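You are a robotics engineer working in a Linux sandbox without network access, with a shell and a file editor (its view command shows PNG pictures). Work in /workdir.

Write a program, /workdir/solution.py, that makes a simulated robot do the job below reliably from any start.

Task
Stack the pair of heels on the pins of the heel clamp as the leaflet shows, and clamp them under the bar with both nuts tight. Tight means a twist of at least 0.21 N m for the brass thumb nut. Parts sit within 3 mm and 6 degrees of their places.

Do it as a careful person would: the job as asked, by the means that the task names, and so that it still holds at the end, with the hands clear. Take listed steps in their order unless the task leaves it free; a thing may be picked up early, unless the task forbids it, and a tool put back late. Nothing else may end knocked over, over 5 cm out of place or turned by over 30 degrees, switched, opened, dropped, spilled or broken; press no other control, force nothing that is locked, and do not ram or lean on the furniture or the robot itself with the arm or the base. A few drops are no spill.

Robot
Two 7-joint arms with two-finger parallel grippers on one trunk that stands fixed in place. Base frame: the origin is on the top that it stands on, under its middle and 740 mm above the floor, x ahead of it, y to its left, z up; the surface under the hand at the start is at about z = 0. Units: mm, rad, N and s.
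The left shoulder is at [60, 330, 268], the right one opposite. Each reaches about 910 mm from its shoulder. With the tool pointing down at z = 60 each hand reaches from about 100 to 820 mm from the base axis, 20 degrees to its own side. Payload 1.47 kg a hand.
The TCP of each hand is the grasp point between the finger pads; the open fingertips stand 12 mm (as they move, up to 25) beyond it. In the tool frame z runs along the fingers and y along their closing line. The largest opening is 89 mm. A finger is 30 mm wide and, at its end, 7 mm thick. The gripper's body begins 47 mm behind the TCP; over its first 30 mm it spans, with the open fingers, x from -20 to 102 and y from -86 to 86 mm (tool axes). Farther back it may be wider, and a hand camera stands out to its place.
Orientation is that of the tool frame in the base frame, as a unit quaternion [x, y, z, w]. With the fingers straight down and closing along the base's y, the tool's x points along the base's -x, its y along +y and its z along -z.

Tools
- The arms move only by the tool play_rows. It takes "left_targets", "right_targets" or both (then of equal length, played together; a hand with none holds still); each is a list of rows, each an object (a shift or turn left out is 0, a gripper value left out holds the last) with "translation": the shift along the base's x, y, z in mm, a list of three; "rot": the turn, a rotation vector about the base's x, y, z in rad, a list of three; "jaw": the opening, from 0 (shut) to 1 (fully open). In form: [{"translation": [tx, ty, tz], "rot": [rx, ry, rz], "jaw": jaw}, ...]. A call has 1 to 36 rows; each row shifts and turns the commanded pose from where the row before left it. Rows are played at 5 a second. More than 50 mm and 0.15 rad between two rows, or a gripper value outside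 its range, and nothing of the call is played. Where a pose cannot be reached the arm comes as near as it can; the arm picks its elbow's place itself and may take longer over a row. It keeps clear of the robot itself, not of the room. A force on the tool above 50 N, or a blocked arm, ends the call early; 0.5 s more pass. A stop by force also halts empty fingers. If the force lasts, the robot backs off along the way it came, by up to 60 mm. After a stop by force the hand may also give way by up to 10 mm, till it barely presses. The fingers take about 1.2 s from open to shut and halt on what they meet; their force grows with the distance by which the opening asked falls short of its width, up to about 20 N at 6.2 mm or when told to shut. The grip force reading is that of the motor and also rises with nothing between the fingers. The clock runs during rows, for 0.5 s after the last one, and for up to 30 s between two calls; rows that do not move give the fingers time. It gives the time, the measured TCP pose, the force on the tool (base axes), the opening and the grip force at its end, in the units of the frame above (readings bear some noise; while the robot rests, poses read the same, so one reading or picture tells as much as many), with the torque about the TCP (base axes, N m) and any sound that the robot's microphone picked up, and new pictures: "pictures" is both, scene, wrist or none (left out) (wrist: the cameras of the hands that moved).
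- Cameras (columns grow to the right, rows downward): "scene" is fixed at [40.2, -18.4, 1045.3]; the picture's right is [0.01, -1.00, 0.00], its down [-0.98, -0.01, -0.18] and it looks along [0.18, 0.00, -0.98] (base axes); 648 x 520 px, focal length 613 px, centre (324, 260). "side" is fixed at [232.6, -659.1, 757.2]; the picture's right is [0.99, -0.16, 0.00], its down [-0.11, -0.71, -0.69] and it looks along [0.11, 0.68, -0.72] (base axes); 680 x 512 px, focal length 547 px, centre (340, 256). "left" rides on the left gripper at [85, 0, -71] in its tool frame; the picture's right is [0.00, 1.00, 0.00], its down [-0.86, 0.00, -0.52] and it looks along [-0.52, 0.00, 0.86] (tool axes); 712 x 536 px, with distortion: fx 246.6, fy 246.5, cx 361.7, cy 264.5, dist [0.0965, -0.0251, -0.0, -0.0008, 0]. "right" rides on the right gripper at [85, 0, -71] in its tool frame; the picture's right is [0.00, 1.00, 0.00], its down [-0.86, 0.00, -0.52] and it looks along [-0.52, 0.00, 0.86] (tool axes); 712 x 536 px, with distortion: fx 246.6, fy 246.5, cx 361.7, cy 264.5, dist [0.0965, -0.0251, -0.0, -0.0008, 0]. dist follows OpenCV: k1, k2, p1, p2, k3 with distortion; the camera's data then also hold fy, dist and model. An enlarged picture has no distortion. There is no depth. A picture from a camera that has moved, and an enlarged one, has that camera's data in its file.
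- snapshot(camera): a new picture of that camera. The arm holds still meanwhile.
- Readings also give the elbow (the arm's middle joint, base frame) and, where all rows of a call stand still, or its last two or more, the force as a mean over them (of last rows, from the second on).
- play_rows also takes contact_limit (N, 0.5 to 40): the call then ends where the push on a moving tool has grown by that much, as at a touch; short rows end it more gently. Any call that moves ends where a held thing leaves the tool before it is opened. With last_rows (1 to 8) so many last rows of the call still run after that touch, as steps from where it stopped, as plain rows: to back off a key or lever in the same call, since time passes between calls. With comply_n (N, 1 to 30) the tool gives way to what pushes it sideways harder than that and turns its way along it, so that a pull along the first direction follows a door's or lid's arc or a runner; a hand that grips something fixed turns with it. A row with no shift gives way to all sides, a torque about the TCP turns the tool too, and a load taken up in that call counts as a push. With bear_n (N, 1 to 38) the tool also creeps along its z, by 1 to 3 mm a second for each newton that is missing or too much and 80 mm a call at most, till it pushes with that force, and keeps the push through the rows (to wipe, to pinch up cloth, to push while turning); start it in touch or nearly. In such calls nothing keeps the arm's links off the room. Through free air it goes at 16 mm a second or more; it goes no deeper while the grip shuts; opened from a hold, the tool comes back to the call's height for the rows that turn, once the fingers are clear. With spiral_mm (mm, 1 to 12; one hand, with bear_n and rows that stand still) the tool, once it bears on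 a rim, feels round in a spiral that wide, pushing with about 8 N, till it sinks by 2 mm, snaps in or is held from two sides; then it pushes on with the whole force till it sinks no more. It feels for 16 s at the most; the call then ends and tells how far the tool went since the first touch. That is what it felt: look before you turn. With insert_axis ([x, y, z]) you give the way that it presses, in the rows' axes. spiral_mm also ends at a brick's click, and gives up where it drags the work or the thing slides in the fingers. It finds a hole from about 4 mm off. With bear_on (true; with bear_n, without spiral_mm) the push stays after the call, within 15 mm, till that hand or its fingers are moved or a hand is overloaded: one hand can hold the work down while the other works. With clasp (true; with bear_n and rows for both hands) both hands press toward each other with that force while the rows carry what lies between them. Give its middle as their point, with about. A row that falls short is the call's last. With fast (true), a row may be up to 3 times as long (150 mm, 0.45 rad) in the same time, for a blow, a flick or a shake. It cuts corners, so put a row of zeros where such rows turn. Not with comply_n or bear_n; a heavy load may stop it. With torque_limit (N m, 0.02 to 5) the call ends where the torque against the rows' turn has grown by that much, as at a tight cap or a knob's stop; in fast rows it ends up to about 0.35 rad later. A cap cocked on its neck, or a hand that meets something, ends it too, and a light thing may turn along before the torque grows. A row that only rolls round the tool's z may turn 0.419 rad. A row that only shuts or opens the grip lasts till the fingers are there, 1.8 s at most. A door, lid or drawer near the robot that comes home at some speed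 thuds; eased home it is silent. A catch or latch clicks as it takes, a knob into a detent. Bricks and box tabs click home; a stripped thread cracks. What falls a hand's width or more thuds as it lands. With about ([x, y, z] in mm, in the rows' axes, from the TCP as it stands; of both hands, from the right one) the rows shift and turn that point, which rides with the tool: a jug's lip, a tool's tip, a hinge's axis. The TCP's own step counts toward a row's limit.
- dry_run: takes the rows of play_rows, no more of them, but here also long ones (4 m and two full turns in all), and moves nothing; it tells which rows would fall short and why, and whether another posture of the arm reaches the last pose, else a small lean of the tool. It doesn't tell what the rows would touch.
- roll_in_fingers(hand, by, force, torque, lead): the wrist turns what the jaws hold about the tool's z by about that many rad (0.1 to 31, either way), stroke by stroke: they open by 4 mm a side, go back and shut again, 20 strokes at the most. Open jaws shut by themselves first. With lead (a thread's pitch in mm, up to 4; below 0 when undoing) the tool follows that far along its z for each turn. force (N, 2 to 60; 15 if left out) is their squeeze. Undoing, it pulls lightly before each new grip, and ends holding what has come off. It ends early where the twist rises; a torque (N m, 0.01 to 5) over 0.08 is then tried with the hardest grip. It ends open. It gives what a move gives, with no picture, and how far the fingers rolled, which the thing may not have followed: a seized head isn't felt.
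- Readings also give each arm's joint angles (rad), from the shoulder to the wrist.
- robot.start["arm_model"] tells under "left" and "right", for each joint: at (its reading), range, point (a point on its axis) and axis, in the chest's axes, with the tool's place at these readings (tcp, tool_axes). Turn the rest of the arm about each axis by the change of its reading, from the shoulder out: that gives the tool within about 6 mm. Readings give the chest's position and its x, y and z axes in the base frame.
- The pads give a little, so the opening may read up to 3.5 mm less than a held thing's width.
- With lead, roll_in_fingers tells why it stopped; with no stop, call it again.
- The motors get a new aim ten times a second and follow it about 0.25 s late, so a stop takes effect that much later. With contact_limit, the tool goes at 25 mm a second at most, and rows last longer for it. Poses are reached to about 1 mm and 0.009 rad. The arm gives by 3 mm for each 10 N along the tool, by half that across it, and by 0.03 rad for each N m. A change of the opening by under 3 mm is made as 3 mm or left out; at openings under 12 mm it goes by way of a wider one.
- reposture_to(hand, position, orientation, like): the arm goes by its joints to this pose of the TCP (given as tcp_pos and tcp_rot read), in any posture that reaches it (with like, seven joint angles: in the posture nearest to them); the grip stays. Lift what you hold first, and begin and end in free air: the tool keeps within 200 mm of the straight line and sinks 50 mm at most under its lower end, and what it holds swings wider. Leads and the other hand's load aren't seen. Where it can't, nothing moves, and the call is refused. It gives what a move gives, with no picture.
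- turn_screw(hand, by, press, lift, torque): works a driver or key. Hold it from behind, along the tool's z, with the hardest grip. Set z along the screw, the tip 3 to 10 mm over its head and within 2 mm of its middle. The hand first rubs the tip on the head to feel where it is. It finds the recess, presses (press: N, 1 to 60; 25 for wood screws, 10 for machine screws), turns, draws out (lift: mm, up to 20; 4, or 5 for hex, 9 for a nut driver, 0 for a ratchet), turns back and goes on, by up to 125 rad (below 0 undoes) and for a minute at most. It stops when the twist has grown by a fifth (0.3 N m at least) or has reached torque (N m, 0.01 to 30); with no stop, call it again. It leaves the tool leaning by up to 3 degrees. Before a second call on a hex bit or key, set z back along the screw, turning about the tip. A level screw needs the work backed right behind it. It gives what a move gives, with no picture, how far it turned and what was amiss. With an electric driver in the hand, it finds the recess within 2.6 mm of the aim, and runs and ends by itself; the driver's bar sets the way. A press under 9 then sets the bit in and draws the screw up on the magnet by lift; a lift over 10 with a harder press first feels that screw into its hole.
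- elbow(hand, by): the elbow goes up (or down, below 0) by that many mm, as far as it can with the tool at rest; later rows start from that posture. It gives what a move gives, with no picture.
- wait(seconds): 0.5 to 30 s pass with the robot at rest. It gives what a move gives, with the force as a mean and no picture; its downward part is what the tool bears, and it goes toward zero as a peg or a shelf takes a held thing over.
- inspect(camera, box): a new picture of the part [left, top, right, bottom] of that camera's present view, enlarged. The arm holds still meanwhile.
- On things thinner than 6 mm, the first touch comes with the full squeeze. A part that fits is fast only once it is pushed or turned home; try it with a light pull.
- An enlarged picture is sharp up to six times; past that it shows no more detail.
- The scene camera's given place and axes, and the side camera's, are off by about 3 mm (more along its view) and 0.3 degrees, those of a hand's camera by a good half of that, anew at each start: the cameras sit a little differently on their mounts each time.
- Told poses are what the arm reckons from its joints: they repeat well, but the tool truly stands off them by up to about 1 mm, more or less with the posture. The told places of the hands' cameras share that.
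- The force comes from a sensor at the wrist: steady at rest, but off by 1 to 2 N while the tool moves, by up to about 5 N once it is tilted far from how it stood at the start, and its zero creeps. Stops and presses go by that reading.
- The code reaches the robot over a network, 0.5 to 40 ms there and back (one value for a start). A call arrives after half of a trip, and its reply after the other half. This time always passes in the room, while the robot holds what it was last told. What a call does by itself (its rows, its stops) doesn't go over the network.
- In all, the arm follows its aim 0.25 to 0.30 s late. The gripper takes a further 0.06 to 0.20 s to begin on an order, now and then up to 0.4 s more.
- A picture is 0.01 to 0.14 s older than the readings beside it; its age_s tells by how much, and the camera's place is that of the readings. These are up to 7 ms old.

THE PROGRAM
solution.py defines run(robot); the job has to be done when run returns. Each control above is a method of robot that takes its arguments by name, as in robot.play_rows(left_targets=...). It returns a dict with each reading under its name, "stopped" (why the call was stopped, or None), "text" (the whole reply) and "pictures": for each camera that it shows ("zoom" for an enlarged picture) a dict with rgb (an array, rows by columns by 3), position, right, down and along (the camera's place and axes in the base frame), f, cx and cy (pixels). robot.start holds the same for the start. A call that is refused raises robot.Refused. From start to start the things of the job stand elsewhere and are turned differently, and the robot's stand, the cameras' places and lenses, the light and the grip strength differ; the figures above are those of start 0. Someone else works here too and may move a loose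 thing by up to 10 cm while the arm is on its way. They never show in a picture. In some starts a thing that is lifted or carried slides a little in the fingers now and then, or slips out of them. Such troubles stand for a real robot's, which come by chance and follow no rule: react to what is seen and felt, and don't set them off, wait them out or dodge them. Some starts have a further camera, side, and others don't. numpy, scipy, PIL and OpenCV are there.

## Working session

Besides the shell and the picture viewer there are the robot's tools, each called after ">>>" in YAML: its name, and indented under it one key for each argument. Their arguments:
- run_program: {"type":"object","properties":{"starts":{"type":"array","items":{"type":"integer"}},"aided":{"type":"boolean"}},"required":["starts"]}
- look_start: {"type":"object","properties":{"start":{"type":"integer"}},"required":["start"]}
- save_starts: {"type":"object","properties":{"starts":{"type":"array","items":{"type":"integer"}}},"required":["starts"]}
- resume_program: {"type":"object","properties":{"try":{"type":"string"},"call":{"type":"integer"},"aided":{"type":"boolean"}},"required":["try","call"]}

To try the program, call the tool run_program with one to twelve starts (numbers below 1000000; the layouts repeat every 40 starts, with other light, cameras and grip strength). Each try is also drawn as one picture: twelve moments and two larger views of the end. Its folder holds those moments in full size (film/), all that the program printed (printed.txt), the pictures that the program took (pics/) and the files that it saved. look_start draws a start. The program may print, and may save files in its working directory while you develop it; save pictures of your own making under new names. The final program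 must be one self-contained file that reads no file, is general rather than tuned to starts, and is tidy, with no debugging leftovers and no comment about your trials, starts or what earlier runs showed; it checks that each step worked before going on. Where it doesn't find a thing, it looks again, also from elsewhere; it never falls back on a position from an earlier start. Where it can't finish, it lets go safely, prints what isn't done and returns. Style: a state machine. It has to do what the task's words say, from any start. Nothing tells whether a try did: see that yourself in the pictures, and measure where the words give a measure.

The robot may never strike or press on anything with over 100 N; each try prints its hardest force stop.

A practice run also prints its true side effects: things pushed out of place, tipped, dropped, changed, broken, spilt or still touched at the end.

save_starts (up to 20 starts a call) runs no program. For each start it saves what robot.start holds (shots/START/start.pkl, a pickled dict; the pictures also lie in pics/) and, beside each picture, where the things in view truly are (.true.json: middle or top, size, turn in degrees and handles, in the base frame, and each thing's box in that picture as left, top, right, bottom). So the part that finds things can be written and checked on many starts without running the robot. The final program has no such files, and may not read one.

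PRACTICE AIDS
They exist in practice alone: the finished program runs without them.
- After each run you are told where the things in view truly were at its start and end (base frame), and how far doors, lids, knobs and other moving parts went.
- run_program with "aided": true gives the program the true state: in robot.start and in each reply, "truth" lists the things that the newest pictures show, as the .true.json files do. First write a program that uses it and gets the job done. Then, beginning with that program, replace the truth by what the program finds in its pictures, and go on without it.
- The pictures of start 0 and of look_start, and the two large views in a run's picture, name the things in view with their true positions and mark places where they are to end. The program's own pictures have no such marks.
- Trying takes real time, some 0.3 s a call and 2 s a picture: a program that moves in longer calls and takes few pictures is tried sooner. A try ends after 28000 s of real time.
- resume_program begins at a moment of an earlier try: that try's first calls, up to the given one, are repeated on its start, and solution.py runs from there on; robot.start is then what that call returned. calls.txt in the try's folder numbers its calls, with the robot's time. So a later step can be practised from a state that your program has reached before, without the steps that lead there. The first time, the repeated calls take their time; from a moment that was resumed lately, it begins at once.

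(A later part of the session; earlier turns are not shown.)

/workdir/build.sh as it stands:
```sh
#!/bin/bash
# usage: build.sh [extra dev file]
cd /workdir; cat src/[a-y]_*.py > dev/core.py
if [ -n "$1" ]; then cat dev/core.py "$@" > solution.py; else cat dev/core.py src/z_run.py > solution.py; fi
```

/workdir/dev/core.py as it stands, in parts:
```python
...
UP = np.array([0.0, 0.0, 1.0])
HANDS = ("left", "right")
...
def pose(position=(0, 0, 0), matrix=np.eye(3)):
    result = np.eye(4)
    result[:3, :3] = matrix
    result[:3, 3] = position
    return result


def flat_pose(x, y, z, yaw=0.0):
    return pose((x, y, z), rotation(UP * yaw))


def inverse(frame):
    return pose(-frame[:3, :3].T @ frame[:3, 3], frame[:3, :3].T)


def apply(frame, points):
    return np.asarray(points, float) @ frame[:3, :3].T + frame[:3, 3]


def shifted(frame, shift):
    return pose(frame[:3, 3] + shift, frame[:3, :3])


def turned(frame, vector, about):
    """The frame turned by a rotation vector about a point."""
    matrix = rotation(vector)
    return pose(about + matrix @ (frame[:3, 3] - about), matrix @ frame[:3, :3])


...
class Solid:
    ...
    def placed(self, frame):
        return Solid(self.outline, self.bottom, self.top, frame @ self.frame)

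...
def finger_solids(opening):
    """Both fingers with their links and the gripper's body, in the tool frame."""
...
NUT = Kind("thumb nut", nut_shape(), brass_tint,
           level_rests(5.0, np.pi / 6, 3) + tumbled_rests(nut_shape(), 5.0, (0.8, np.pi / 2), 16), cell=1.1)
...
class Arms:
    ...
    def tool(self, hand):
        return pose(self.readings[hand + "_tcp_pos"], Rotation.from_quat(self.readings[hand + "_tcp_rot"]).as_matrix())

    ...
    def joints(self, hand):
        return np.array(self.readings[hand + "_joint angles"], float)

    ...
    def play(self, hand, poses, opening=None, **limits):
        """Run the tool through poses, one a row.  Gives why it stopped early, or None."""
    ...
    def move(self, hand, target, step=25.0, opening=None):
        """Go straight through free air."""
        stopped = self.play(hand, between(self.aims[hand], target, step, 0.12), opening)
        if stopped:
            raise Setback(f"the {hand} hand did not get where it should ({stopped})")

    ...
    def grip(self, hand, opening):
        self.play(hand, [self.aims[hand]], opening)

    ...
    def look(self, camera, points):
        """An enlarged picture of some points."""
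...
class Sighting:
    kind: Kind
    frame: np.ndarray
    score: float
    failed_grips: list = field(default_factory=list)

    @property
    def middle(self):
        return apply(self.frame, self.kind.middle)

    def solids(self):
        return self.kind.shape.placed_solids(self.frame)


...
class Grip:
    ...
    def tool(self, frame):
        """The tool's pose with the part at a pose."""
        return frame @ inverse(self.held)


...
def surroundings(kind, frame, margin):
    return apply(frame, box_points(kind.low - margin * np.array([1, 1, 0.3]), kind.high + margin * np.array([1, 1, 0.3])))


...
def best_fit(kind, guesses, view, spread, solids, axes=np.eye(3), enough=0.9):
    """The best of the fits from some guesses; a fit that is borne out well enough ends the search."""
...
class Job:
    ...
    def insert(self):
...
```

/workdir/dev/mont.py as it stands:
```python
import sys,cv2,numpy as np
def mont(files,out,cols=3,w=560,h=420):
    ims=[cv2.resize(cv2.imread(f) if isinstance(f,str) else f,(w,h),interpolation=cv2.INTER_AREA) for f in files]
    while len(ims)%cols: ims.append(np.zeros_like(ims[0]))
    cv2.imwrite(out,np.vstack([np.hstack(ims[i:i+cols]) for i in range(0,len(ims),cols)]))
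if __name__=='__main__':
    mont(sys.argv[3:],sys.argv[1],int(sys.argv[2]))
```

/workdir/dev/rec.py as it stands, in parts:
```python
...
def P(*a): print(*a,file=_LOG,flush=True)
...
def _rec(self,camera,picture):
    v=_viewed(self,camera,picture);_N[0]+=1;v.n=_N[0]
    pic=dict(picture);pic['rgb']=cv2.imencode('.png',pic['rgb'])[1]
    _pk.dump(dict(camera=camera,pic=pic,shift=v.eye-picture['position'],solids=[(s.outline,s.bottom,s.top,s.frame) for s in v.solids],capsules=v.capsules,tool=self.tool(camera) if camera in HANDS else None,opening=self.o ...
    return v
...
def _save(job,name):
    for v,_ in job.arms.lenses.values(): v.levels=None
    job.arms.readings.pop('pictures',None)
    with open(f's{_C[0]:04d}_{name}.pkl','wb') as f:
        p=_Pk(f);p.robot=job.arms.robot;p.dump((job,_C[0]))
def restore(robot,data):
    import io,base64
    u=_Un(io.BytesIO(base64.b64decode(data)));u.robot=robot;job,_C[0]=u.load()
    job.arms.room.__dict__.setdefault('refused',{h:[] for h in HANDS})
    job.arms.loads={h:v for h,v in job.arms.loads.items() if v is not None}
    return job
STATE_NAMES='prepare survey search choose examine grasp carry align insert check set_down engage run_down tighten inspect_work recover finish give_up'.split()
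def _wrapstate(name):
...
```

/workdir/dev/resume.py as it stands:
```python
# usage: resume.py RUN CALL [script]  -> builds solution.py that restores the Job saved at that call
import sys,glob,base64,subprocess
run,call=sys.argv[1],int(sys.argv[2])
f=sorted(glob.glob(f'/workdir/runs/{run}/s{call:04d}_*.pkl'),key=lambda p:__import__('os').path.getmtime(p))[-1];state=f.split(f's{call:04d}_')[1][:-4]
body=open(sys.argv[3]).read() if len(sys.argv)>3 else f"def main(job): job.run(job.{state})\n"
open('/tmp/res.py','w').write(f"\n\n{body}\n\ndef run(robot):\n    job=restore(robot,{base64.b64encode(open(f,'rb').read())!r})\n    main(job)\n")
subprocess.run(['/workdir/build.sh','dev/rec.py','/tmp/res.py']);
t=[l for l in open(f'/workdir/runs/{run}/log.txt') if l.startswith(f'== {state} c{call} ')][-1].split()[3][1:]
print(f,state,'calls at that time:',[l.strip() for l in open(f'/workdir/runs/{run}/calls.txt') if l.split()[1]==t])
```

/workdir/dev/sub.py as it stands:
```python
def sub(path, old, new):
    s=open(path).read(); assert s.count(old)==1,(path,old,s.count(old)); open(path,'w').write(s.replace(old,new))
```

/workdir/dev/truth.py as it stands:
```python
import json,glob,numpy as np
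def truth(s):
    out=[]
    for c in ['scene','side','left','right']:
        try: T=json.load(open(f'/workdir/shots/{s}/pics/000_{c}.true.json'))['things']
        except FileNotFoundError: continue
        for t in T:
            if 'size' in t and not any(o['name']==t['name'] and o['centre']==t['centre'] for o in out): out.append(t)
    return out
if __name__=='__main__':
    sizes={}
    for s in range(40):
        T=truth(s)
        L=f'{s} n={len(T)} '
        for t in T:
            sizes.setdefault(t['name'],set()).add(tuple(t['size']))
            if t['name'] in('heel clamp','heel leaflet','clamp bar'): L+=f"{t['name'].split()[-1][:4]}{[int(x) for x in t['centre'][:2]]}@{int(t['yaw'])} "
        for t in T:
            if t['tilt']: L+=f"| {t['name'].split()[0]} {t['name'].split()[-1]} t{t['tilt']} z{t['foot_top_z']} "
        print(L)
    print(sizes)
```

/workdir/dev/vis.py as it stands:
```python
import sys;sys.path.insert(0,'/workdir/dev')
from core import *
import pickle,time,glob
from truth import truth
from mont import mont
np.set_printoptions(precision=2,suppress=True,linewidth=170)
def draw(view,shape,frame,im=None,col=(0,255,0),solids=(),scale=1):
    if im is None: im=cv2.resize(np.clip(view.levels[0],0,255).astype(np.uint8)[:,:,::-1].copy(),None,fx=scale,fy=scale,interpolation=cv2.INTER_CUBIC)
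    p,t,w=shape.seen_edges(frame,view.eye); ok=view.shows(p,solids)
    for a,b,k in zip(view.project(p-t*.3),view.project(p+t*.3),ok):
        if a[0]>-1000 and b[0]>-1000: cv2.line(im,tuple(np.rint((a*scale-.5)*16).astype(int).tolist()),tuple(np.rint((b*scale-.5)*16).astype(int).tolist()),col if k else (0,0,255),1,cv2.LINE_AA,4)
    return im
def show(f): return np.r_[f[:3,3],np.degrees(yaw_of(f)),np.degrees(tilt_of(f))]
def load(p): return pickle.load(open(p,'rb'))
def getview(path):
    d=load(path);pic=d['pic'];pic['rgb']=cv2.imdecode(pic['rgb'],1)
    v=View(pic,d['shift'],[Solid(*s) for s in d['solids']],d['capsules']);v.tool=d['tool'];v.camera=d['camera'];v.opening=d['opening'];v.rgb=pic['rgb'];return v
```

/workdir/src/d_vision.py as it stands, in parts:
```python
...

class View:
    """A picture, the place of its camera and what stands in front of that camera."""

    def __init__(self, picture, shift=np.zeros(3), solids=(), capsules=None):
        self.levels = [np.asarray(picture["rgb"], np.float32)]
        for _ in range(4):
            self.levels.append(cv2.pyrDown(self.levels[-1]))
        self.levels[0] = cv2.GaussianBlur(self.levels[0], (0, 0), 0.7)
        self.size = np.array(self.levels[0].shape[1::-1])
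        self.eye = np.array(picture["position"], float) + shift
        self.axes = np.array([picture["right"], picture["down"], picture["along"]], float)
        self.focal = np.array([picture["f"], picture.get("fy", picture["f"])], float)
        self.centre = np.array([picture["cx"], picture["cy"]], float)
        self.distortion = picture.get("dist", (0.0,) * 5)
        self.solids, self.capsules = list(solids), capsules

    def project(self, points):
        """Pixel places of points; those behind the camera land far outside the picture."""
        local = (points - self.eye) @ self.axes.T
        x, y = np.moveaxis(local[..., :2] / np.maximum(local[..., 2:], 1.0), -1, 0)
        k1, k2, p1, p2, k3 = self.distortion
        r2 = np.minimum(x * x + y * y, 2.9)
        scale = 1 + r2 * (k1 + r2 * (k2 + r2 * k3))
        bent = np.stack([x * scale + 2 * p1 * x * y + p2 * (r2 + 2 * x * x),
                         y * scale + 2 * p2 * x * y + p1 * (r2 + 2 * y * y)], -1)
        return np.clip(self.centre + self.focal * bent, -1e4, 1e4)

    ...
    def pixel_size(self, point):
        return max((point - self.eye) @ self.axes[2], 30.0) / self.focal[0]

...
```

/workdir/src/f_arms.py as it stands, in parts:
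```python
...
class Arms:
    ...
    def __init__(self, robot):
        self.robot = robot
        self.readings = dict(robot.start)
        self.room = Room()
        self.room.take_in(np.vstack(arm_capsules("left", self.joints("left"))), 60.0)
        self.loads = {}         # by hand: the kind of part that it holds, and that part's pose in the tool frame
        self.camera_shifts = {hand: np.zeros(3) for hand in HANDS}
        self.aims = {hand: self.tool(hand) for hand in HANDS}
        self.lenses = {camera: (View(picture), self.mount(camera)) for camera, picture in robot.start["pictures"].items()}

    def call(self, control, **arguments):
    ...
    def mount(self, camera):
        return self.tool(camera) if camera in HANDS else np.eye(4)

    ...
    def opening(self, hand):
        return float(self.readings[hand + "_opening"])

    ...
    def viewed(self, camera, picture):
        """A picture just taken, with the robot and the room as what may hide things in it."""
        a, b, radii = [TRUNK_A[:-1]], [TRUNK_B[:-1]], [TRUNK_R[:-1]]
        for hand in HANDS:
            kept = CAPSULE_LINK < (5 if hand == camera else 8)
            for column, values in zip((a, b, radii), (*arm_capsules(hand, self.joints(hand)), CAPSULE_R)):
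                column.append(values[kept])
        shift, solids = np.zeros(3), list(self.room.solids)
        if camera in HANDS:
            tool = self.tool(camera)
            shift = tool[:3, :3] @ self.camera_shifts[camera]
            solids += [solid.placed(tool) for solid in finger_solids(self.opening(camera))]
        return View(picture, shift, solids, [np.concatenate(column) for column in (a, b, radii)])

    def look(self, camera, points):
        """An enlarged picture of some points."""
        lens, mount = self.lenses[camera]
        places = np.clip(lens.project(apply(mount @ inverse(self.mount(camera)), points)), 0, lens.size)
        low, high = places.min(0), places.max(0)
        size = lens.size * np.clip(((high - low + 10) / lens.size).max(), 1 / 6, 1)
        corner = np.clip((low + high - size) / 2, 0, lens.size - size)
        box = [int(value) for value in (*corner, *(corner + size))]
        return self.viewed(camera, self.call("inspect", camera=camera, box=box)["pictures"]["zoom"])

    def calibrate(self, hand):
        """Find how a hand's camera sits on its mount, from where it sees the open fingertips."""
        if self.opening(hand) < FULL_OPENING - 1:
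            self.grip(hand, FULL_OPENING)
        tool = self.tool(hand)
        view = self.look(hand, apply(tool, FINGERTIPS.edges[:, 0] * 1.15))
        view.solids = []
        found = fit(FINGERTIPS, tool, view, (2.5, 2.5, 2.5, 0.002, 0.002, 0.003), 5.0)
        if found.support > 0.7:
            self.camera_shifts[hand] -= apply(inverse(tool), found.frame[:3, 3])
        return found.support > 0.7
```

```bash
cd /workdir && sed -n 5,16p runs/016_start24/log.txt | cut -c1-300; cat > /tmp/e5.py <<'E'
def main(job):
    a=job.arms;h=job.hand
    nut=flat_pose(191.08,71.22,62,np.radians(25))
    def see(nut):
        v=a.look(h,surroundings(NUT,nut,15))
        f=best_fit(NUT,[flat_pose(*nut[:3,3],y) for y in (0,.17,.35)],v,(2,2,2,.03,.03,.2),()).frame
        P('      in tool',apply(inverse(a.tool(h)),f[:3,3]),'eye',apply(inverse(a.tool(h)),v.eye),'tool',a.tool(h)[:3,2]*100,'aim-tool',(a.aims[h]-a.tool(h))[:3,3]);return f
    def turn(deg,lead=0,**k):
        ang=np.radians(deg);n=int(np.ceil(abs(ang)/0.14));s=a.aims[h]
        return a.play(h,[shifted(turned(s,UP*ang*i/n,s[:3,3]),UP*lead*ang*i/n/2/np.pi) for i in range(1,n+1)],**k)
    def centre(m):
        a.move(h,shifted(a.aims[h],m[:3,3]+UP*27-a.tool(h)[:3,3]),5)
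    turn(120);m=see(nut);centre(m);m=see(m)
    a.grip(h,0);see(m)
    for k in range(3): turn(-60,1.25);m=see(m)
    r=a.call('play_rows',left_targets=[dict(jaw=38/89)]);print(r['text']);see(m)
    a.aims[h]=a.tool(h)
    turn(180);m=see(m);centre(m);m=see(m)
    a.grip(h,0)
    for k in range(3):
        r=a.call('play_rows',left_targets=[dict(rot=[0,0,-np.pi/24])]*8,comply_n=1.5,torque_limit=0.15);m=see(m)
    print(r['text'])
    a.aims[h]=a.tool(h);a.grip(h,38);see(m)
E
python dev/resume.py 015_start24 400 /tmp/e5.py
```

```text
   c404 t547.2 play l n1 d[ 0.35 -0.65 -0.61] r[0. 0. 0.]  -> [193.5, 68.9, 90.9] F[-0.1, 0.1, -0.5] T[-0.02, -0.01, -0.02] o38.0 g0.1 
   c405 t548.3 play l n1 d[0. 0. 0.] r[0. 0. 0.] jaw0  -> [193.8, 69.1, 90.9] F[1.4, 1.6, -0.2] T[0.0, -0.04, -0.02] o27.6 g27.9 
   c406 t553.5 play l n23 d[-0.86  3.02 -0.62] r[   0.   -0. -180.] {'torque_limit': 0.15} -> [188.9, 74.2, 90.4] F[-10.4, 3.0, 4.1] T[0.11, 0.1, -0.01] o27.6 g28.1 
   c407 t555.1 play l n1 d[0. 0. 0.] r[0. 0. 0.] jaw38  -> [188.8, 74.2, 90.4] F[-0.2, 0.2, -0.5] T[-0.03, -0.02, -0.02] o38.0 g0.0 
   c408 t560.2 play l n23 d[ 0.86 -3.02  0.  ] r[ -0.   0. 180.]  -> [193.2, 68.8, 90.6] F[0.0, 0.3, -0.6] T[-0.04, 0.01, -0.02] o38.0 g0.0 
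   fit thumb nut v[3] [192.88  69.53  61.63  -5.95   0.29] sup0.81 seen1.00 moved[ 0.31  0.17 -0.15] 6.0
   c410 t561.3 play l n1 d[ 0.31  0.17 -0.13] r[0. 0. 0.]  -> [193.2, 68.8, 90.6] F[0.1, 0.3, -0.5] T[-0.03, 0.02, -0.02] o38.0 g0.0 
   c411 t562.5 play l n1 d[0. 0. 0.] r[0. 0. 0.] jaw0  -> [193.7, 69.2, 90.8] F[0.8, 1.0, -0.4] T[0.01, -0.03, -0.03] o27.6 g28.3 
   c412 t567.6 play l n23 d[-1.47  2.68 -0.62] r[   0.   -0. -180.] {'torque_limit': 0.15} -> [189.0, 73.8, 90.2] F[-9.9, 4.3, 4.7] T[-0.07, 0.2, -0.01] o27.6 g28.2 
   c413 t569.0 play l n1 d[0. 0. 0.] r[0. 0. 0.] jaw38  -> [189.0, 73.9, 90.1] F[0.0, 0.2, -0.5] T[-0.04, 0.01, -0.01] o38.0 g0.1 
   c414 t574.2 play l n23 d[ 1.47 -2.68  0.  ] r[ -0.   0. 180.]  -> [192.8, 68.6, 90.8] F[-0.1, 0.3, -0.6] T[-0.04, 0.0, -0.03] o38.0 g0.0 
   fit thumb nut v[4] [192.74  69.67  60.84  -5.86   0.18] sup0.79 seen1.00 moved[-0.14  0.15 -0.19] 5.9
/workdir/runs/015_start24/s0400_engage.pkl engage calls at that time: ['442 542.1 s play_rows', '443 542.1 s inspect']
```

>>> resume_program:
  try: "015_start24"
  call: 443

```text
start 24: the program crashed; ended at 558 s after 13 calls; force stops 0; side effects: none; picture: runs/017_start24/film.png
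truly, at the start (base frame, mm): heel clamp middle [296.0, 58.0, 32.0], turned 173.0 degrees; wide heel lift middle [171.0, 188.0, 12.0], turned 35.0 degrees; wide heel lift middle [376.0, 328.0, 12.0], turned 52.0 degrees; medium heel lift middle [364.0, 220.0, 12.0], turned -92.0 degrees; medium heel lift middle [261.0, 295.0, 12.0], turned 97.0 degrees; narrow heel lift middle [292.0, 200.0, 12.0], turned -98.0 degrees; narrow heel lift middle [170.0, 303.0, 12.0], turned -9.0 degrees; rubber heel tip middle [147.0, -99.0, 4.0], turned -143.0 degrees; rubber heel tip middle [262.0, -207.0, 12.0], turned -162.0 degrees; clamp bar middle [382.0, -300.0, 13.0], turned 15.0 degrees; brass thumb nut middle [188.0, -255.0, 17.0], turned -111.0 degrees; brass thumb nut middle [401.0, -191.0, 17.0], turned -90.0 degrees; heel leaflet middle [543.0, 10.0, 133.0], turned -90.0 degrees; clamp parts board middle [293.0, -228.0, 4.0], turned -90.0 degrees; lift board middle [274.0, 261.0, 4.0], turned -87.0 degrees
truly, at the end (base frame, mm): heel clamp middle [296.0, 59.0, 32.0], turned 173.0 degrees; wide heel lift middle [339.0, 50.0, 18.0], turned 173.0 degrees; wide heel lift middle [252.0, 60.0, 18.0], turned 173.0 degrees; medium heel lift middle [339.0, 51.0, 26.0], turned 173.0 degrees; medium heel lift middle [252.0, 62.0, 26.0], turned 173.0 degrees; narrow heel lift middle [339.0, 52.0, 34.0], turned 173.0 degrees; narrow heel lift middle [252.0, 64.0, 34.0], turned 173.0 degrees; rubber heel tip middle [339.0, 54.0, 42.0], turned 172.0 degrees; rubber heel tip middle [252.0, 64.0, 42.0], turned 174.0 degrees; clamp bar middle [295.0, 59.0, 51.0], turned 173.0 degrees; brass thumb nut middle [191.0, 72.0, 70.0], turned 115.0 degrees; brass thumb nut middle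 [401.0, -191.0, 17.0], turned -90.0 degrees; lift board middle [274.0, 261.0, 4.0], turned -87.0 degrees; clamp parts board middle [293.0, -228.0, 4.0], turned -90.0 degrees; heel leaflet middle [543.0, 10.0, 133.0], turned -90.0 degrees
Traceback (most recent call last):
  File "solution.py", line 1929, in run
    main(job)
    ~~~~^^^^^
  File "solution.py", line 1917, in main
    r=a.call('play_rows',left_targets=[dict(jaw=38/89)]);print(r['text']);see(m)
  File "solution.py", line 1844, in _lcall
    if rows: d=f"n{len(rows)} d{np.sum([x['translation'] for x in rows],0)} r{np.degrees(np.sum([x['rot'] for x in rows],0)).round(1)}"+(f" jaw{rows[-1]['jaw']*89:.0f}" if 'jaw' in rows[-1] else '')
                                        ~^^^^^^^^^^^^^^^
KeyError: 'translation'
```

```bash
cd /workdir && sed 's/  */ /g' runs/017_start24/log.txt | cut -c1-220
```

```text
 c401 t545.7 play l n15 d[0. 0. 0.] r[ -0. -0. 120.] -> [189.1, 69.6, 91.3] F[-0.1, 0.0, -0.5] T[-0.01, -0.01, -0.03] o38.0 g0.0 
 fit thumb nut v[1] [192.36 69.67 62.03 24.79 0.3 ] sup0.81 seen1.00 moved[ 1.28 -1.55 0.03] 24.8
 in tool [ 2.32 -2.18 29.28] eye [ 85.53 0.66 -67.94] tool [ 0.26 0.11 -100. ] aim-tool [-0.35 0.88 -0.8 ]
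 c403 t546.8 play l n1 d[ 3.26 0.07 -2.27] r[0. 0. 0.] -> [192.5, 70.5, 89.0] F[0.0, 0.0, -0.5] T[0.0, -0.01, -0.03] o38.0 g0.0 
 fit thumb nut v[2] [192.42 69.44 61.98 -5.14 0.08] sup0.81 seen1.00 moved[ 0.07 -0.23 -0.05] 5.1
 in tool [ 0.68 0.88 27.02] eye [ 85.53 0.64 -68. ] tool [ 0.07 0.19 -100. ] aim-tool [-0.49 0.05 -0.77]
 c405 t548.3 play l n1 d[0. 0. 0.] r[0. 0. 0.] jaw0 -> [192.4, 70.4, 89.0] F[-0.1, -0.1, -0.4] T[-0.01, 0.01, -0.03] o27.6 g27.6 
 fit thumb nut v[3] [192.42 69.4 62.06 24.87 0.13] sup0.77 seen0.84 moved[ 0. -0.05 0.08] 24.9
 in tool [ 0.67 0.79 26.94] eye [ 85.59 0.66 -67.94] tool [ 0.26 0.11 -100. ] aim-tool [-0.39 0.15 -0.77]
 c407 t550.9 play l n8 d[ 0. 0. -0.21] r[ 0. 0. -60.] -> [190.8, 69.7, 88.7] F[-9.2, -0.4, 2.1] T[-0.11, -0.05, 0.03] o27.6 g28.2 
 fit thumb nut v[4] [191.2 70.06 61.86 -5.32 0.08] sup0.87 seen0.75 moved[-1.22 0.62 -0.12] 5.3
 in tool [-0.44 -0.31 26.84] eye [ 84.18 -0.39 -68.24] tool [ 0. 0. -100.] aim-tool [ 1.21 0.85 -0.68]
 c409 t553.3 play l n8 d[ 0. 0. -0.21] r[ -0. 0. -60.] -> [189.6, 71.2, 88.4] F[-8.6, 2.7, 3.6] T[0.01, 0.16, 0.0] o27.6 g27.8 
 fit thumb nut v[5] [190.96 71.34 61.72 24.94 0.04] sup0.89 seen0.73 moved[-0.25 1.28 -0.13] 24.9
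 in tool [-1.39 -0.27 26.67] eye [ 83.26 -0.12 -68.28] tool [ -0.2 -0.03 -100. ] aim-tool [ 2.41 -0.65 -0.59]
 c411 t555.7 play l n8 d[ 0. 0. -0.21] r[ 0. -0. -60.] -> [190.2, 72.8, 88.4] F[-5.4, 4.4, 2.2] T[-0.01, 0.15, 0.0] o27.6 g27.9 
 fit thumb nut v[6] [192.09 72.14 61.32 24.36 0.41] sup0.80 seen0.86 moved[ 1.13 0.8 -0.4 ] 24.4
 in tool [-2.01 0.81 27.07] eye [ 82.9 0.89 -68.11] tool [ -0.49 0.41 -100. ] aim-tool [ 1.81 -2.25 -0.8 ]
```

```bash
cd /workdir && cat > /tmp/t.py <<'E'
import sys;sys.path.insert(0,'/workdir/dev')
from vis import *
for run in ('012_start24','012_start26','012_start7','012_start22','012_start9'):
    D=[load(f) for f in sorted(glob.glob(f'runs/{run}/v*.pkl'))]
    for h in HANDS:
        d=[x for x in D if x['camera']==h]
        A=np.vstack([np.c_[x['tool'][:3,:3],np.eye(3)] for x in d]);b=np.concatenate([x['pic']['position']-x['tool'][:3,3] for x in d])
        s=np.linalg.lstsq(np.vstack([A,1e-3*np.eye(6)[3:]]),np.r_[b,0,0,0],rcond=None)[0];res=(A@s-b).reshape(-1,3)
        Rs=Rotation.from_matrix([x['tool'][:3,:3].T@np.array([x['pic'][k] for k in ('right','down','along')]).T for x in d])
        dev=(Rs*Rs.mean().inv()).as_rotvec()
        # rotation error split
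        B=np.vstack([np.c_[np.eye(3),x['tool'][:3,:3].T] for x in d]);t=np.linalg.lstsq(np.vstack([B,1e-3*np.eye(6)[3:]]),np.r_[dev.ravel(),0,0,0],rcond=None)[0]
        print(run,h,len(d),'mount',s[:3],'base',s[3:],'res',res.std(0),np.abs(res).max(),'| rot mrad',dev.std(0)*1e3,'base',t[3:]*1e3,(B@t-dev.ravel()).std()*1e3)
print(D[-1]['pic'].keys(),D[-1]['pic']['position'],D[-1]['pic']['right'])
E
python /tmp/t.py
```

```text
012_start24 left 71 mount [ 85.05   0.11 -70.68] base [ 1.   -0.79 -0.06] res [0.2  0.21 0.2 ] 0.6958903298176864 | rot mrad [1.03 0.78 0.99] base [-0.6   0.52 -1.07] 0.8966850233909769
012_start24 right 46 mount [ 85.13   0.12 -70.09] base [0.41 0.55 0.43] res [0.16 0.59 0.43] 1.2270433382160746 | rot mrad [1.56 1.06 1.02] base [-0.94  0.95 -2.81] 0.9420855900444617
012_start26 left 103 mount [ 85.04   0.02 -70.42] base [0.87 0.12 0.29] res [0.19 0.21 0.2 ] 0.6507370448265561 | rot mrad [0.8  0.75 0.88] base [0.31 0.33 1.17] 0.7872938350591144
012_start26 right 44 mount [ 85.05  -0.04 -65.08] base [-0.07  0.43  5.38] res [0.16 0.22 0.11] 0.5393598362398677 | rot mrad [0.71 0.87 1.12] base [0.53 0.62 1.96] 0.8401153688156151
012_start7 left 75 mount [ 85.07  -0.03 -70.39] base [ 1.07 -0.05  0.28] res [0.24 0.2  0.22] 0.7770930206133926 | rot mrad [1.6  1.16 0.73] base [-0.49 -0.82  2.69] 1.0882756779079366
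012_start7 right 46 mount [ 85.13   0.12 -71.05] base [-0.04  0.55 -0.58] res [0.15 0.49 0.27] 1.4695850347875323 | rot mrad [2.22 2.15 1.02] base [-0.16 -1.86 -5.82] 1.653553422675663
012_start22 left 79 mount [ 85.05   0.01 -70.74] base [ 0.98 -0.76 -0.09] res [0.19 0.19 0.22] 0.8307183619830454 | rot mrad [1.14 1.26 0.78] base [-0.2   1.26  9.82] 0.8196636446990049
012_start22 right 40 mount [ 85.05  -0.01 -30.1 ] base [ 0.4   0.63 40.21] res [0.17 0.17 0.19] 0.6345093021841421 | rot mrad [0.97 1.17 0.61] base [-0.33  1.35 10.18] 0.639091786985826
012_start9 left 30 mount [ 85.14  -0.02 -71.01] base [-0.97  0.15 -0.39] res [0.21 0.19 0.22] 0.6078485625969563 | rot mrad [1.34 0.73 1.01] base [1.01 0.05 4.34] 0.8694465029297986
012_start9 right 105 mount [ 85.11  -0.02 -70.28] base [-0.01 -0.62  0.17] res [0.18 0.22 0.2 ] 0.8434306885978771 | rot mrad [0.97 0.77 0.91] base [ 0.53 -0.58  1.08] 0.8606770062425589
dict_keys(['position', 'right', 'down', 'along', 'f', 'cx', 'cy', 'age_s', 'rgb']) [ 341.6 -310.1  136.1] [-0.03 -1.    0.01]
```

```bash
cd /workdir && cat > /tmp/ed.py <<'E'
import sys;sys.path.insert(0,'/workdir/dev')
from sub import sub
f='src/f_arms.py'
sub(f,'''        self.camera_shifts = {hand: np.zeros(3) for hand in HANDS}
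''','')
sub(f,'''        self.lenses = {camera: (View(picture), self.mount(camera)) for camera, picture in robot.start["pictures"].items()}
''','''        self.lenses = {camera: View(picture, inverse(self.mount(camera)) @ camera_pose(picture))
                       for camera, picture in robot.start["pictures"].items()}      # each in the frame of its mount
''')
sub(f,'''        shift, solids = np.zeros(3), list(self.room.solids)
        if camera in HANDS:
            tool = self.tool(camera)
            shift = tool[:3, :3] @ self.camera_shifts[camera]
            solids += [solid.placed(tool) for solid in finger_solids(self.opening(camera))]
        return View(picture, shift, solids, [np.concatenate(column) for column in (a, b, radii)])
''','''        mount, solids = self.mount(camera), list(self.room.solids)
        if camera in HANDS:
            solids += [solid.placed(mount) for solid in finger_solids(self.opening(camera))]
        capsules = [np.concatenate(column) for column in (a, b, radii)]
        return View(picture, mount @ self.lenses[camera].frame, solids, capsules)
''')
sub(f,'''        lens, mount = self.lenses[camera]
        places = np.clip(lens.project(apply(mount @ inverse(self.mount(camera)), points)), 0, lens.size)
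''','''        lens = self.lenses[camera]
        places = np.clip(lens.project(apply(inverse(self.mount(camera)), points)), 0, lens.size)
''')
sub(f,'''            self.camera_shifts[hand] -= apply(inverse(tool), found.frame[:3, 3])
''','''            self.lenses[hand].frame[:3, 3] -= apply(inverse(tool), found.frame[:3, 3])
''')
d='src/d_vision.py'
sub(d,'''class View:
    """A picture, the place of its camera and what stands in front of that camera."""

    def __init__(self, picture, shift=np.zeros(3), solids=(), capsules=None):
''','''def camera_pose(picture):
    return pose(picture["position"], np.column_stack([picture["right"], picture["down"], picture["along"]]))


class View:
    """A picture, the pose of its camera and what stands in front of that camera."""

    def __init__(self, picture, frame, solids=(), capsules=None):
''')
sub(d,'''        self.eye = np.array(picture["position"], float) + shift
        self.axes = np.array([picture["right"], picture["down"], picture["along"]], float)
''','''        self.frame = frame
''')
sub(d,'''    def project(self, points):
        """Pixel''','''    @property
    def eye(self):
        return self.frame[:3, 3]

    def project(self, points):
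        """Pixel''')
sub(d,'local = (points - self.eye) @ self.axes.T','local = (points - self.eye) @ self.frame[:3, :3]')
sub(d,'max((point - self.eye) @ self.axes[2], 30.0)','max((point - self.eye) @ self.frame[:3, 2], 30.0)')
r='dev/rec.py'
sub(r,"shift=v.eye-picture['position'],","frame=v.frame,")
sub(r,"for v,_ in job.arms.lenses.values(): v.levels=None","for v in job.arms.lenses.values(): v.levels=None")
sub(r,"[x['translation'] for x in rows]","[x.get('translation',[0,0,0]) for x in rows]")
sub(r,"[x['rot'] for x in rows]","[x.get('rot',[0,0,0]) for x in rows]")
sub(r,'''    return job
''','''    for c,l in list(job.arms.lenses.items()):
        if isinstance(l,tuple):
            v,m=l;v.frame=inverse(m)@pose(v.__dict__.pop('eye'),v.axes.T);v.frame[:3,3]+=job.arms.camera_shifts.get(c,0);job.arms.lenses[c]=v
    return job
''')
sub('dev/vis.py',"v=View(pic,d['shift'],","v=View(pic,d['frame'] if 'frame' in d else shifted(camera_pose(pic),d['shift']),")
E
python /tmp/ed.py; grep -n "\.axes" src/*.py; python dev/resume.py 015_start24 400 /tmp/e5.py; python - <<'E'
import pickle
s=pickle.load(open('/workdir/shots/24/start.pkl','rb'));p=s['pictures']['left'];print({k:v for k,v in p.items() if k!='rgb'})
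E
```

```text
/workdir/runs/015_start24/s0400_engage.pkl engage calls at that time: ['442 542.1 s play_rows', '443 542.1 s inspect']
{'position': array([272.2, 294.5, 421.9]), 'right': array([ 3.3e-03,  1.0e+00, -5.0e-04]), 'down': array([ 0.8563, -0.0026,  0.5165]), 'along': array([ 0.5165, -0.0022, -0.8563]), 'f': 246.6, 'cx': 361.7, 'cy': 264.5, 'fy': 246.5, 'dist': array([ 0.0965, -0.0251, -0.    , -0.0008,  0.    ]), 'model': 'radial', 'age_s': 0.026}
```

>>> resume_program:
  try: "015_start24"
  call: 443

```text
start 24: the program ran to its end; ended at 573 s after 27 calls; force stops 0; side effects: none; picture: runs/018_start24/film.png
truly, at the start (base frame, mm): heel clamp middle [296.0, 58.0, 32.0], turned 173.0 degrees; wide heel lift middle [171.0, 188.0, 12.0], turned 35.0 degrees; wide heel lift middle [376.0, 328.0, 12.0], turned 52.0 degrees; medium heel lift middle [364.0, 220.0, 12.0], turned -92.0 degrees; medium heel lift middle [261.0, 295.0, 12.0], turned 97.0 degrees; narrow heel lift middle [292.0, 200.0, 12.0], turned -98.0 degrees; narrow heel lift middle [170.0, 303.0, 12.0], turned -9.0 degrees; rubber heel tip middle [147.0, -99.0, 4.0], turned -143.0 degrees; rubber heel tip middle [262.0, -207.0, 12.0], turned -162.0 degrees; clamp bar middle [382.0, -300.0, 13.0], turned 15.0 degrees; brass thumb nut middle [188.0, -255.0, 17.0], turned -111.0 degrees; brass thumb nut middle [401.0, -191.0, 17.0], turned -90.0 degrees; heel leaflet middle [543.0, 10.0, 133.0], turned -90.0 degrees; clamp parts board middle [293.0, -228.0, 4.0], turned -90.0 degrees; lift board middle [274.0, 261.0, 4.0], turned -87.0 degrees
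truly, at the end (base frame, mm): heel clamp middle [296.0, 59.0, 32.0], turned 173.0 degrees; wide heel lift middle [339.0, 50.0, 18.0], turned 173.0 degrees; wide heel lift middle [252.0, 60.0, 18.0], turned 173.0 degrees; medium heel lift middle [339.0, 51.0, 26.0], turned 173.0 degrees; medium heel lift middle [252.0, 62.0, 26.0], turned 173.0 degrees; narrow heel lift middle [339.0, 52.0, 34.0], turned 173.0 degrees; narrow heel lift middle [252.0, 64.0, 34.0], turned 173.0 degrees; rubber heel tip middle [339.0, 54.0, 42.0], turned 172.0 degrees; rubber heel tip middle [252.0, 64.0, 42.0], turned 174.0 degrees; clamp bar middle [295.0, 59.0, 51.0], turned 173.0 degrees; brass thumb nut middle [191.0, 72.0, 69.0], turned -65.0 degrees; brass thumb nut middle [401.0, -191.0, 17.0], turned -90.0 degrees; lift board middle [274.0, 261.0, 4.0], turned -87.0 degrees; clamp parts board middle [293.0, -228.0, 4.0], turned -90.0 degrees; heel leaflet middle [543.0, 10.0, 133.0], turned -90.0 degrees
time_s: 556.9
left_tcp_pos: [191.1, 71.8, 88.7]
left_tcp_rot: [0.363, 0.932, 0.0, 0.0]
left_wrist_force: [-0.1, 0.1, -0.6]
left_mean force: [-0.12, 0.14, -0.52]
left_torque: [-0.01, -0.02, -0.02]
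left_opening: 38.0
left_finger_force: 0.0
left_joint angles: [1.211, -0.368, -0.124, 2.855, -0.072, 0.654, -2.733]
left_elbow: [46.0, 385.8, 560.1]
right_tcp_pos: [367.5, -345.2, 474.6]
right_tcp_rot: [0.967, -0.023, -0.252, -0.007]
right_wrist_force: [0.0, 0.2, 0.3]
right_mean force: [0.09, 0.31, 0.19]
right_torque: [-0.03, -0.02, 0.01]
right_opening: 32.5
right_finger_force: 0.0
right_joint angles: [0.34, 0.0, -0.389, 1.302, 0.0, 2.349, -0.002]
right_elbow: [111.8, -332.9, 561.0]
left joints allow a turn about the tool's z of: [1.047, -6.283]
chest position: [0.1, 0.1, 267.9]
chest axes: [[1.0, 0.0, 0.0], [0.0, 1.0, 0.0], [0.0, 0.0, 1.0]]
time_s: 572.0
left_tcp_pos: [190.7, 72.2, 88.4]
left_tcp_rot: [0.363, 0.932, -0.001, 0.001]
left_wrist_force: [1.0, -0.3, -0.3]
left_torque: [-0.03, -0.02, -0.01]
left_opening: 27.6
left_finger_force: 27.7
left_joint angles: [1.206, -0.374, -0.117, 2.859, -0.068, 0.651, -2.733]
left_elbow: [44.8, 387.0, 559.9]
right_tcp_pos: [367.5, -345.2, 474.6]
right_tcp_rot: [0.967, -0.023, -0.252, -0.007]
right_wrist_force: [0.0, 0.3, 0.1]
right_torque: [-0.04, -0.01, 0.01]
right_opening: 32.5
right_finger_force: 0.0
right_joint angles: [0.34, 0.0, -0.389, 1.302, 0.0, 2.349, -0.002]
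right_elbow: [111.8, -332.9, 561.0]
left joints allow a turn about the tool's z of: [1.047, -6.283]
chest position: [0.1, 0.1, 267.9]
chest axes: [[1.0, 0.0, 0.0], [0.0, 1.0, 0.0], [0.0, 0.0, 1.0]]
```

```bash
cd /workdir && sed 's/  */ /g' runs/018_start24/log.txt | cut -c1-320
```

```text
 c401 t545.7 play l n15 d[0. 0. 0.] r[ -0. -0. 120.] -> [189.1, 69.6, 91.3] F[0.0, 0.1, -0.5] T[-0.02, 0.0, -0.02] o38.0 g0.0 
 fit thumb nut v[1] [191.47 71.65 62.12 24.65 0.47] sup0.81 seen1.00 moved[0.39 0.43 0.12] 24.7
 in tool [ 0.32 -3.04 29.19] eye [ 83.3 -0.12 -68.24] tool [ 0.26 0.11 -100. ] aim-tool [-0.35 0.88 -0.8 ]
 c403 t546.8 play l n1 d[ 2.37 2.05 -2.18] r[0. 0. 0.] -> [191.7, 72.0, 89.0] F[0.3, 0.1, -0.7] T[-0.01, 0.04, -0.02] o38.0 g0.0 
 fit thumb nut v[2] [191.54 71.56 62.1 24.89 0.44] sup0.80 seen1.00 moved[ 0.07 -0.09 -0.03] 24.9
 in tool [ 0.2 0.48 26.9 ] eye [ 83.3 -0.12 -68.24] tool [ 0.07 0.19 -100. ] aim-tool [-0.58 0.53 -0.68]
 c405 t548.4 play l n1 d[0. 0. 0.] r[0. 0. 0.] jaw0 -> [191.5, 71.3, 89.1] F[-1.7, -1.6, -0.3] T[-0.03, 0.04, -0.04] o27.6 g27.9 
 fit thumb nut v[3] [191.66 71.41 61.99 -5.28 0.21] sup0.89 seen0.72 moved[ 0.12 -0.15 -0.1 ] 5.3
 in tool [ 0.04 -0.19 27.11] eye [ 83.3 -0.12 -68.24] tool [ 0. -0. -100.] aim-tool [-0.38 1.23 -0.78]
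 c407 t550.9 play l n8 d[ 0. 0. -0.21] r[ 0. 0. -60.] -> [191.3, 71.3, 88.9] F[-3.0, -3.2, -0.2] T[0.0, 0.02, 0.01] o27.6 g27.8 
 fit thumb nut v[4] [191.42 71.26 61.72 -4.82 0.07] sup0.91 seen0.72 moved[-0.12 -0.3 -0.38] 4.8
 in tool [-0.03 -0.16 27.18] eye [ 83.3 -0.12 -68.24] tool [ -0.16 -0.13 -100. ] aim-tool [-0.18 1.23 -0.79]
 c409 t553.3 play l n8 d[ 0. 0. -0.21] r[ -0. 0. -60.] -> [191.1, 71.5, 88.7] F[-2.4, -3.0, -0.7] T[0.03, -0.01, -0.01] o27.6 g27.8 
 fit thumb nut v[5] [191.2 71.3 61.52 -4.87 0.31] sup0.91 seen0.72 moved[-0.22 0.05 -0.19] 4.9
 in tool [-0.09 -0.17 27.18] eye [ 83.3 -0.12 -68.24] tool [ -0.17 -0.23 -100. ] aim-tool [ 0.02 1.03 -0.79]
 c411 t555.6 play l n8 d[ 0. 0. -0.21] r[ 0. -0. -60.] -> [191.1, 71.8, 88.8] F[0.2, 0.0, -0.6] T[0.0, -0.02, -0.01] o27.6 g28.0 
 fit thumb nut v[6] [191.03 71.62 61.64 -4.77 0.3 ] sup0.95 seen0.72 moved[-0.16 0.32 0.11] 4.8
 in tool [-0.07 -0.18 27.16] eye [ 83.3 -0.12 -68.24] tool [ 0. 0. -100.] aim-tool [ 0.02 0.73 -1.1 ]
 c413 t556.9 play l n1 d[0 0 0] r[0. 0. 0.] jaw38 -> [191.1, 71.8, 88.7] F[-0.1, 0.1, -0.6] T[-0.01, -0.02, -0.02] o38.0 g0.0 
 fit thumb nut v[7] [191.05 71.58 61.58 -4.93 0.33] sup0.89 seen1.00 moved[ 0.02 -0.04 -0.06] 4.9
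 in tool [-0.11 -0.2 27.12] eye [ 83.3 -0.12 -68.24] tool [ 0. 0. -100.] aim-tool [ 0.02 0.73 -1. ]
 c415 t562.4 play l n23 d[0. 0. 0.] r[ 0. 0. 180.] -> [191.3, 71.9, 89.1] F[0.0, 0.1, -0.6] T[-0.02, 0.01, -0.03] o38.0 g0.1 
 fit thumb nut v[8] [191.59 71.59 61.64 24.87 0.22] sup0.82 seen1.00 moved[ 0.56 -0.03 -0. ] 24.9
 in tool [ 0.47 0.14 27.46] eye [ 83.3 -0.12 -68.24] tool [ 0.14 0.37 -100. ] aim-tool [-0.2 -0.1 -0.4]
 c417 t563.5 play l n1 d[ 0.29 -0.31 -0.46] r[0. 0. 0.] -> [191.5, 72.0, 89.1] F[-0.1, 0.0, -0.5] T[0.0, -0.01, -0.03] o38.0 g0.1 
 fit thumb nut v[9] [191.61 71.51 61.71 -5.04 0.32] sup0.83 seen1.00 moved[ 0.02 -0.08 0.07] 5.1
 in tool [ 0.51 0.37 27.39] eye [ 83.3 -0.12 -68.24] tool [ -0.04 0.45 -100. ] aim-tool [-0.11 -0.51 -0.86]
 c419 t565.0 play l n1 d[0. 0. 0.] r[0. 0. 0.] jaw0 -> [192.0, 70.8, 89.1] F[-2.5, -1.3, -0.2] T[-0.07, 0.01, -0.04] o27.6 g28.3 
 c420 t567.1 play l n8 d[0 0 0] r[ 0. 0. -60.] {'comply_n': 1.5, 'torque_limit': 0.15} -> [191.0, 70.8, 88.8] F[-0.1, 0.2, -0.1] T[-0.03, 0.05, 0.0] o27.6 g28.1 
 fit thumb nut v[10] [191.32 71.18 61.35 -4.74 0.32] sup0.90 seen0.73 moved[-0.29 -0.33 -0.36] 4.7
 in tool [-0.39 -0.12 27.45] eye [ 83.3 -0.12 -68.24] tool [ 0.44 0.09 -100. ] aim-tool [ 0.39 0.69 -0.56]
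 c422 t569.5 play l n8 d[0 0 0] r[ 0. 0. -60.] {'comply_n': 1.5, 'torque_limit': 0.15} -> [190.3, 71.3, 88.4] F[-3.4, 1.5, 1.1] T[-0.07, -0.01, 0.01] o27.6 g28.1 
 fit thumb nut v[11] [190.86 71.3 60.89 25.04 0.13] sup0.88 seen0.73 moved[-0.46 0.12 -0.46] 25.0
 in tool [-0.49 -0.11 27.51] eye [ 83.3 -0.12 -68.24] tool [ 0.23 -0.17 -100. ] aim-tool [ 1.09 0.19 -0.16]
 c424 t572.0 play l n8 d[0 0 0] r[ 0. 0. -60.] {'comply_n': 1.5, 'torque_limit': 0.15} -> [190.7, 72.2, 88.4] F[1.0, -0.3, -0.3] T[-0.03, -0.02, -0.01] o27.6 g27.7 
 fit thumb nut v[12] [190.98 71.72 60.97 -4.73 0.08] sup0.91 seen0.73 moved[0.12 0.42 0.08] 4.7
 in tool [-0.46 -0.13 27.43] eye [ 83.3 -0.12 -68.24] tool [ 0.11 -0.26 -100. ] aim-tool [ 0.69 -0.71 -0.16]
 c426 t573.1 play l n1 d[0. 0. 0.] r[0. 0. 0.] jaw38 -> [190.7, 71.7, 88.7] F[0.0, 0.2, -0.3] T[-0.02, 0.01, -0.02] o38.0 g0.2 
 fit thumb nut v[13] [190.86 71.57 60.93 -4.9 0.33] sup0.88 seen1.00 moved[-0.12 -0.15 -0.04] 4.9
 in tool [-0.19 0.06 27.77] eye [ 83.3 -0.12 -68.24] tool [ -0.07 -0.19 -100. ] aim-tool [ 0. 0.5 -0.3]
```

```bash
cd /workdir
cat > /tmp/e6.py <<'E'
def main(job):
    a=job.arms;h=job.hand
    m=flat_pose(191.08,71.22,62,np.radians(25))
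    def see(nut):
        v=a.look(h,surroundings(NUT,nut,15))
        return best_fit(NUT,[flat_pose(*nut[:3,3],y) for y in (0,.17,.35)],v,(2,2,2,.03,.03,.2),()).frame
    def turn(deg,lead=0,step=0.14,**k):
        ang=np.radians(deg);n=int(np.ceil(abs(ang)/step));s=a.aims[h]
        return a.play(h,[shifted(turned(s,UP*ang*i/n,s[:3,3]),UP*lead*ang*i/n/2/np.pi) for i in range(1,n+1)],**k)
    def centre(m):
        a.move(h,shifted(a.aims[h],m[:3,3]+UP*27.5-a.tool(h)[:3,3]),5)
    turn(120)
    for s in range(14):
        m=see(m);centre(m);a.grip(h,0)
        if turn(-180,1.25,0.14 if m[2,3]>57.6 else 0.05,torque_limit=0.12):break
        a.grip(h,38);a.aims[h]=a.tool(h);turn(180)
    _save(job,'engage');P(f"== engage c{_C[0]} t{a.readings['time_s']}")
    m=see(m)
    a.play(h,[a.aims[h]]*3)
    for k in range(16):
        if a.joints(h)[6]<-2.9:break
        turn(-2,step=0.02)
        if abs(a.readings[h+'_torque'][2])>0.42:break
    m=see(m)
    a.play(h,[a.aims[h]]*3)
    a.grip(h,38);see(m)
E
python dev/resume.py 015_start24 400 /tmp/e6.py
```

```text
/workdir/runs/015_start24/s0400_engage.pkl engage calls at that time: ['442 542.1 s play_rows', '443 542.1 s inspect']
```

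>>> resume_program:
  try: "015_start24"
  call: 443

```text
start 24: the program ran to its end; ended at 691 s after 71 calls; force stops 0; side effects: none; picture: runs/019_start24/film.png
truly, at the start (base frame, mm): heel clamp middle [296.0, 58.0, 32.0], turned 173.0 degrees; wide heel lift middle [171.0, 188.0, 12.0], turned 35.0 degrees; wide heel lift middle [376.0, 328.0, 12.0], turned 52.0 degrees; medium heel lift middle [364.0, 220.0, 12.0], turned -92.0 degrees; medium heel lift middle [261.0, 295.0, 12.0], turned 97.0 degrees; narrow heel lift middle [292.0, 200.0, 12.0], turned -98.0 degrees; narrow heel lift middle [170.0, 303.0, 12.0], turned -9.0 degrees; rubber heel tip middle [147.0, -99.0, 4.0], turned -143.0 degrees; rubber heel tip middle [262.0, -207.0, 12.0], turned -162.0 degrees; clamp bar middle [382.0, -300.0, 13.0], turned 15.0 degrees; brass thumb nut middle [188.0, -255.0, 17.0], turned -111.0 degrees; brass thumb nut middle [401.0, -191.0, 17.0], turned -90.0 degrees; heel leaflet middle [543.0, 10.0, 133.0], turned -90.0 degrees; clamp parts board middle [293.0, -228.0, 4.0], turned -90.0 degrees; lift board middle [274.0, 261.0, 4.0], turned -87.0 degrees
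truly, at the end (base frame, mm): heel clamp middle [296.0, 59.0, 32.0], turned 173.0 degrees; wide heel lift middle [339.0, 50.0, 18.0], turned 173.0 degrees; wide heel lift middle [252.0, 61.0, 18.0], turned 173.0 degrees; medium heel lift middle [339.0, 51.0, 26.0], turned 173.0 degrees; medium heel lift middle [252.0, 62.0, 26.0], turned 173.0 degrees; narrow heel lift middle [339.0, 52.0, 34.0], turned 173.0 degrees; narrow heel lift middle [252.0, 64.0, 34.0], turned 173.0 degrees; rubber heel tip middle [339.0, 54.0, 42.0], turned 172.0 degrees; rubber heel tip middle [252.0, 64.0, 42.0], turned 173.0 degrees; clamp bar middle [295.0, 59.0, 51.0], turned 173.0 degrees; brass thumb nut middle [191.0, 72.0, 65.0], turned 144.0 degrees; brass thumb nut middle [401.0, -191.0, 17.0], turned -90.0 degrees; lift board middle [274.0, 261.0, 4.0], turned -87.0 degrees; clamp parts board middle [293.0, -228.0, 4.0], turned -90.0 degrees; heel leaflet middle [543.0, 10.0, 133.0], turned -90.0 degrees
```

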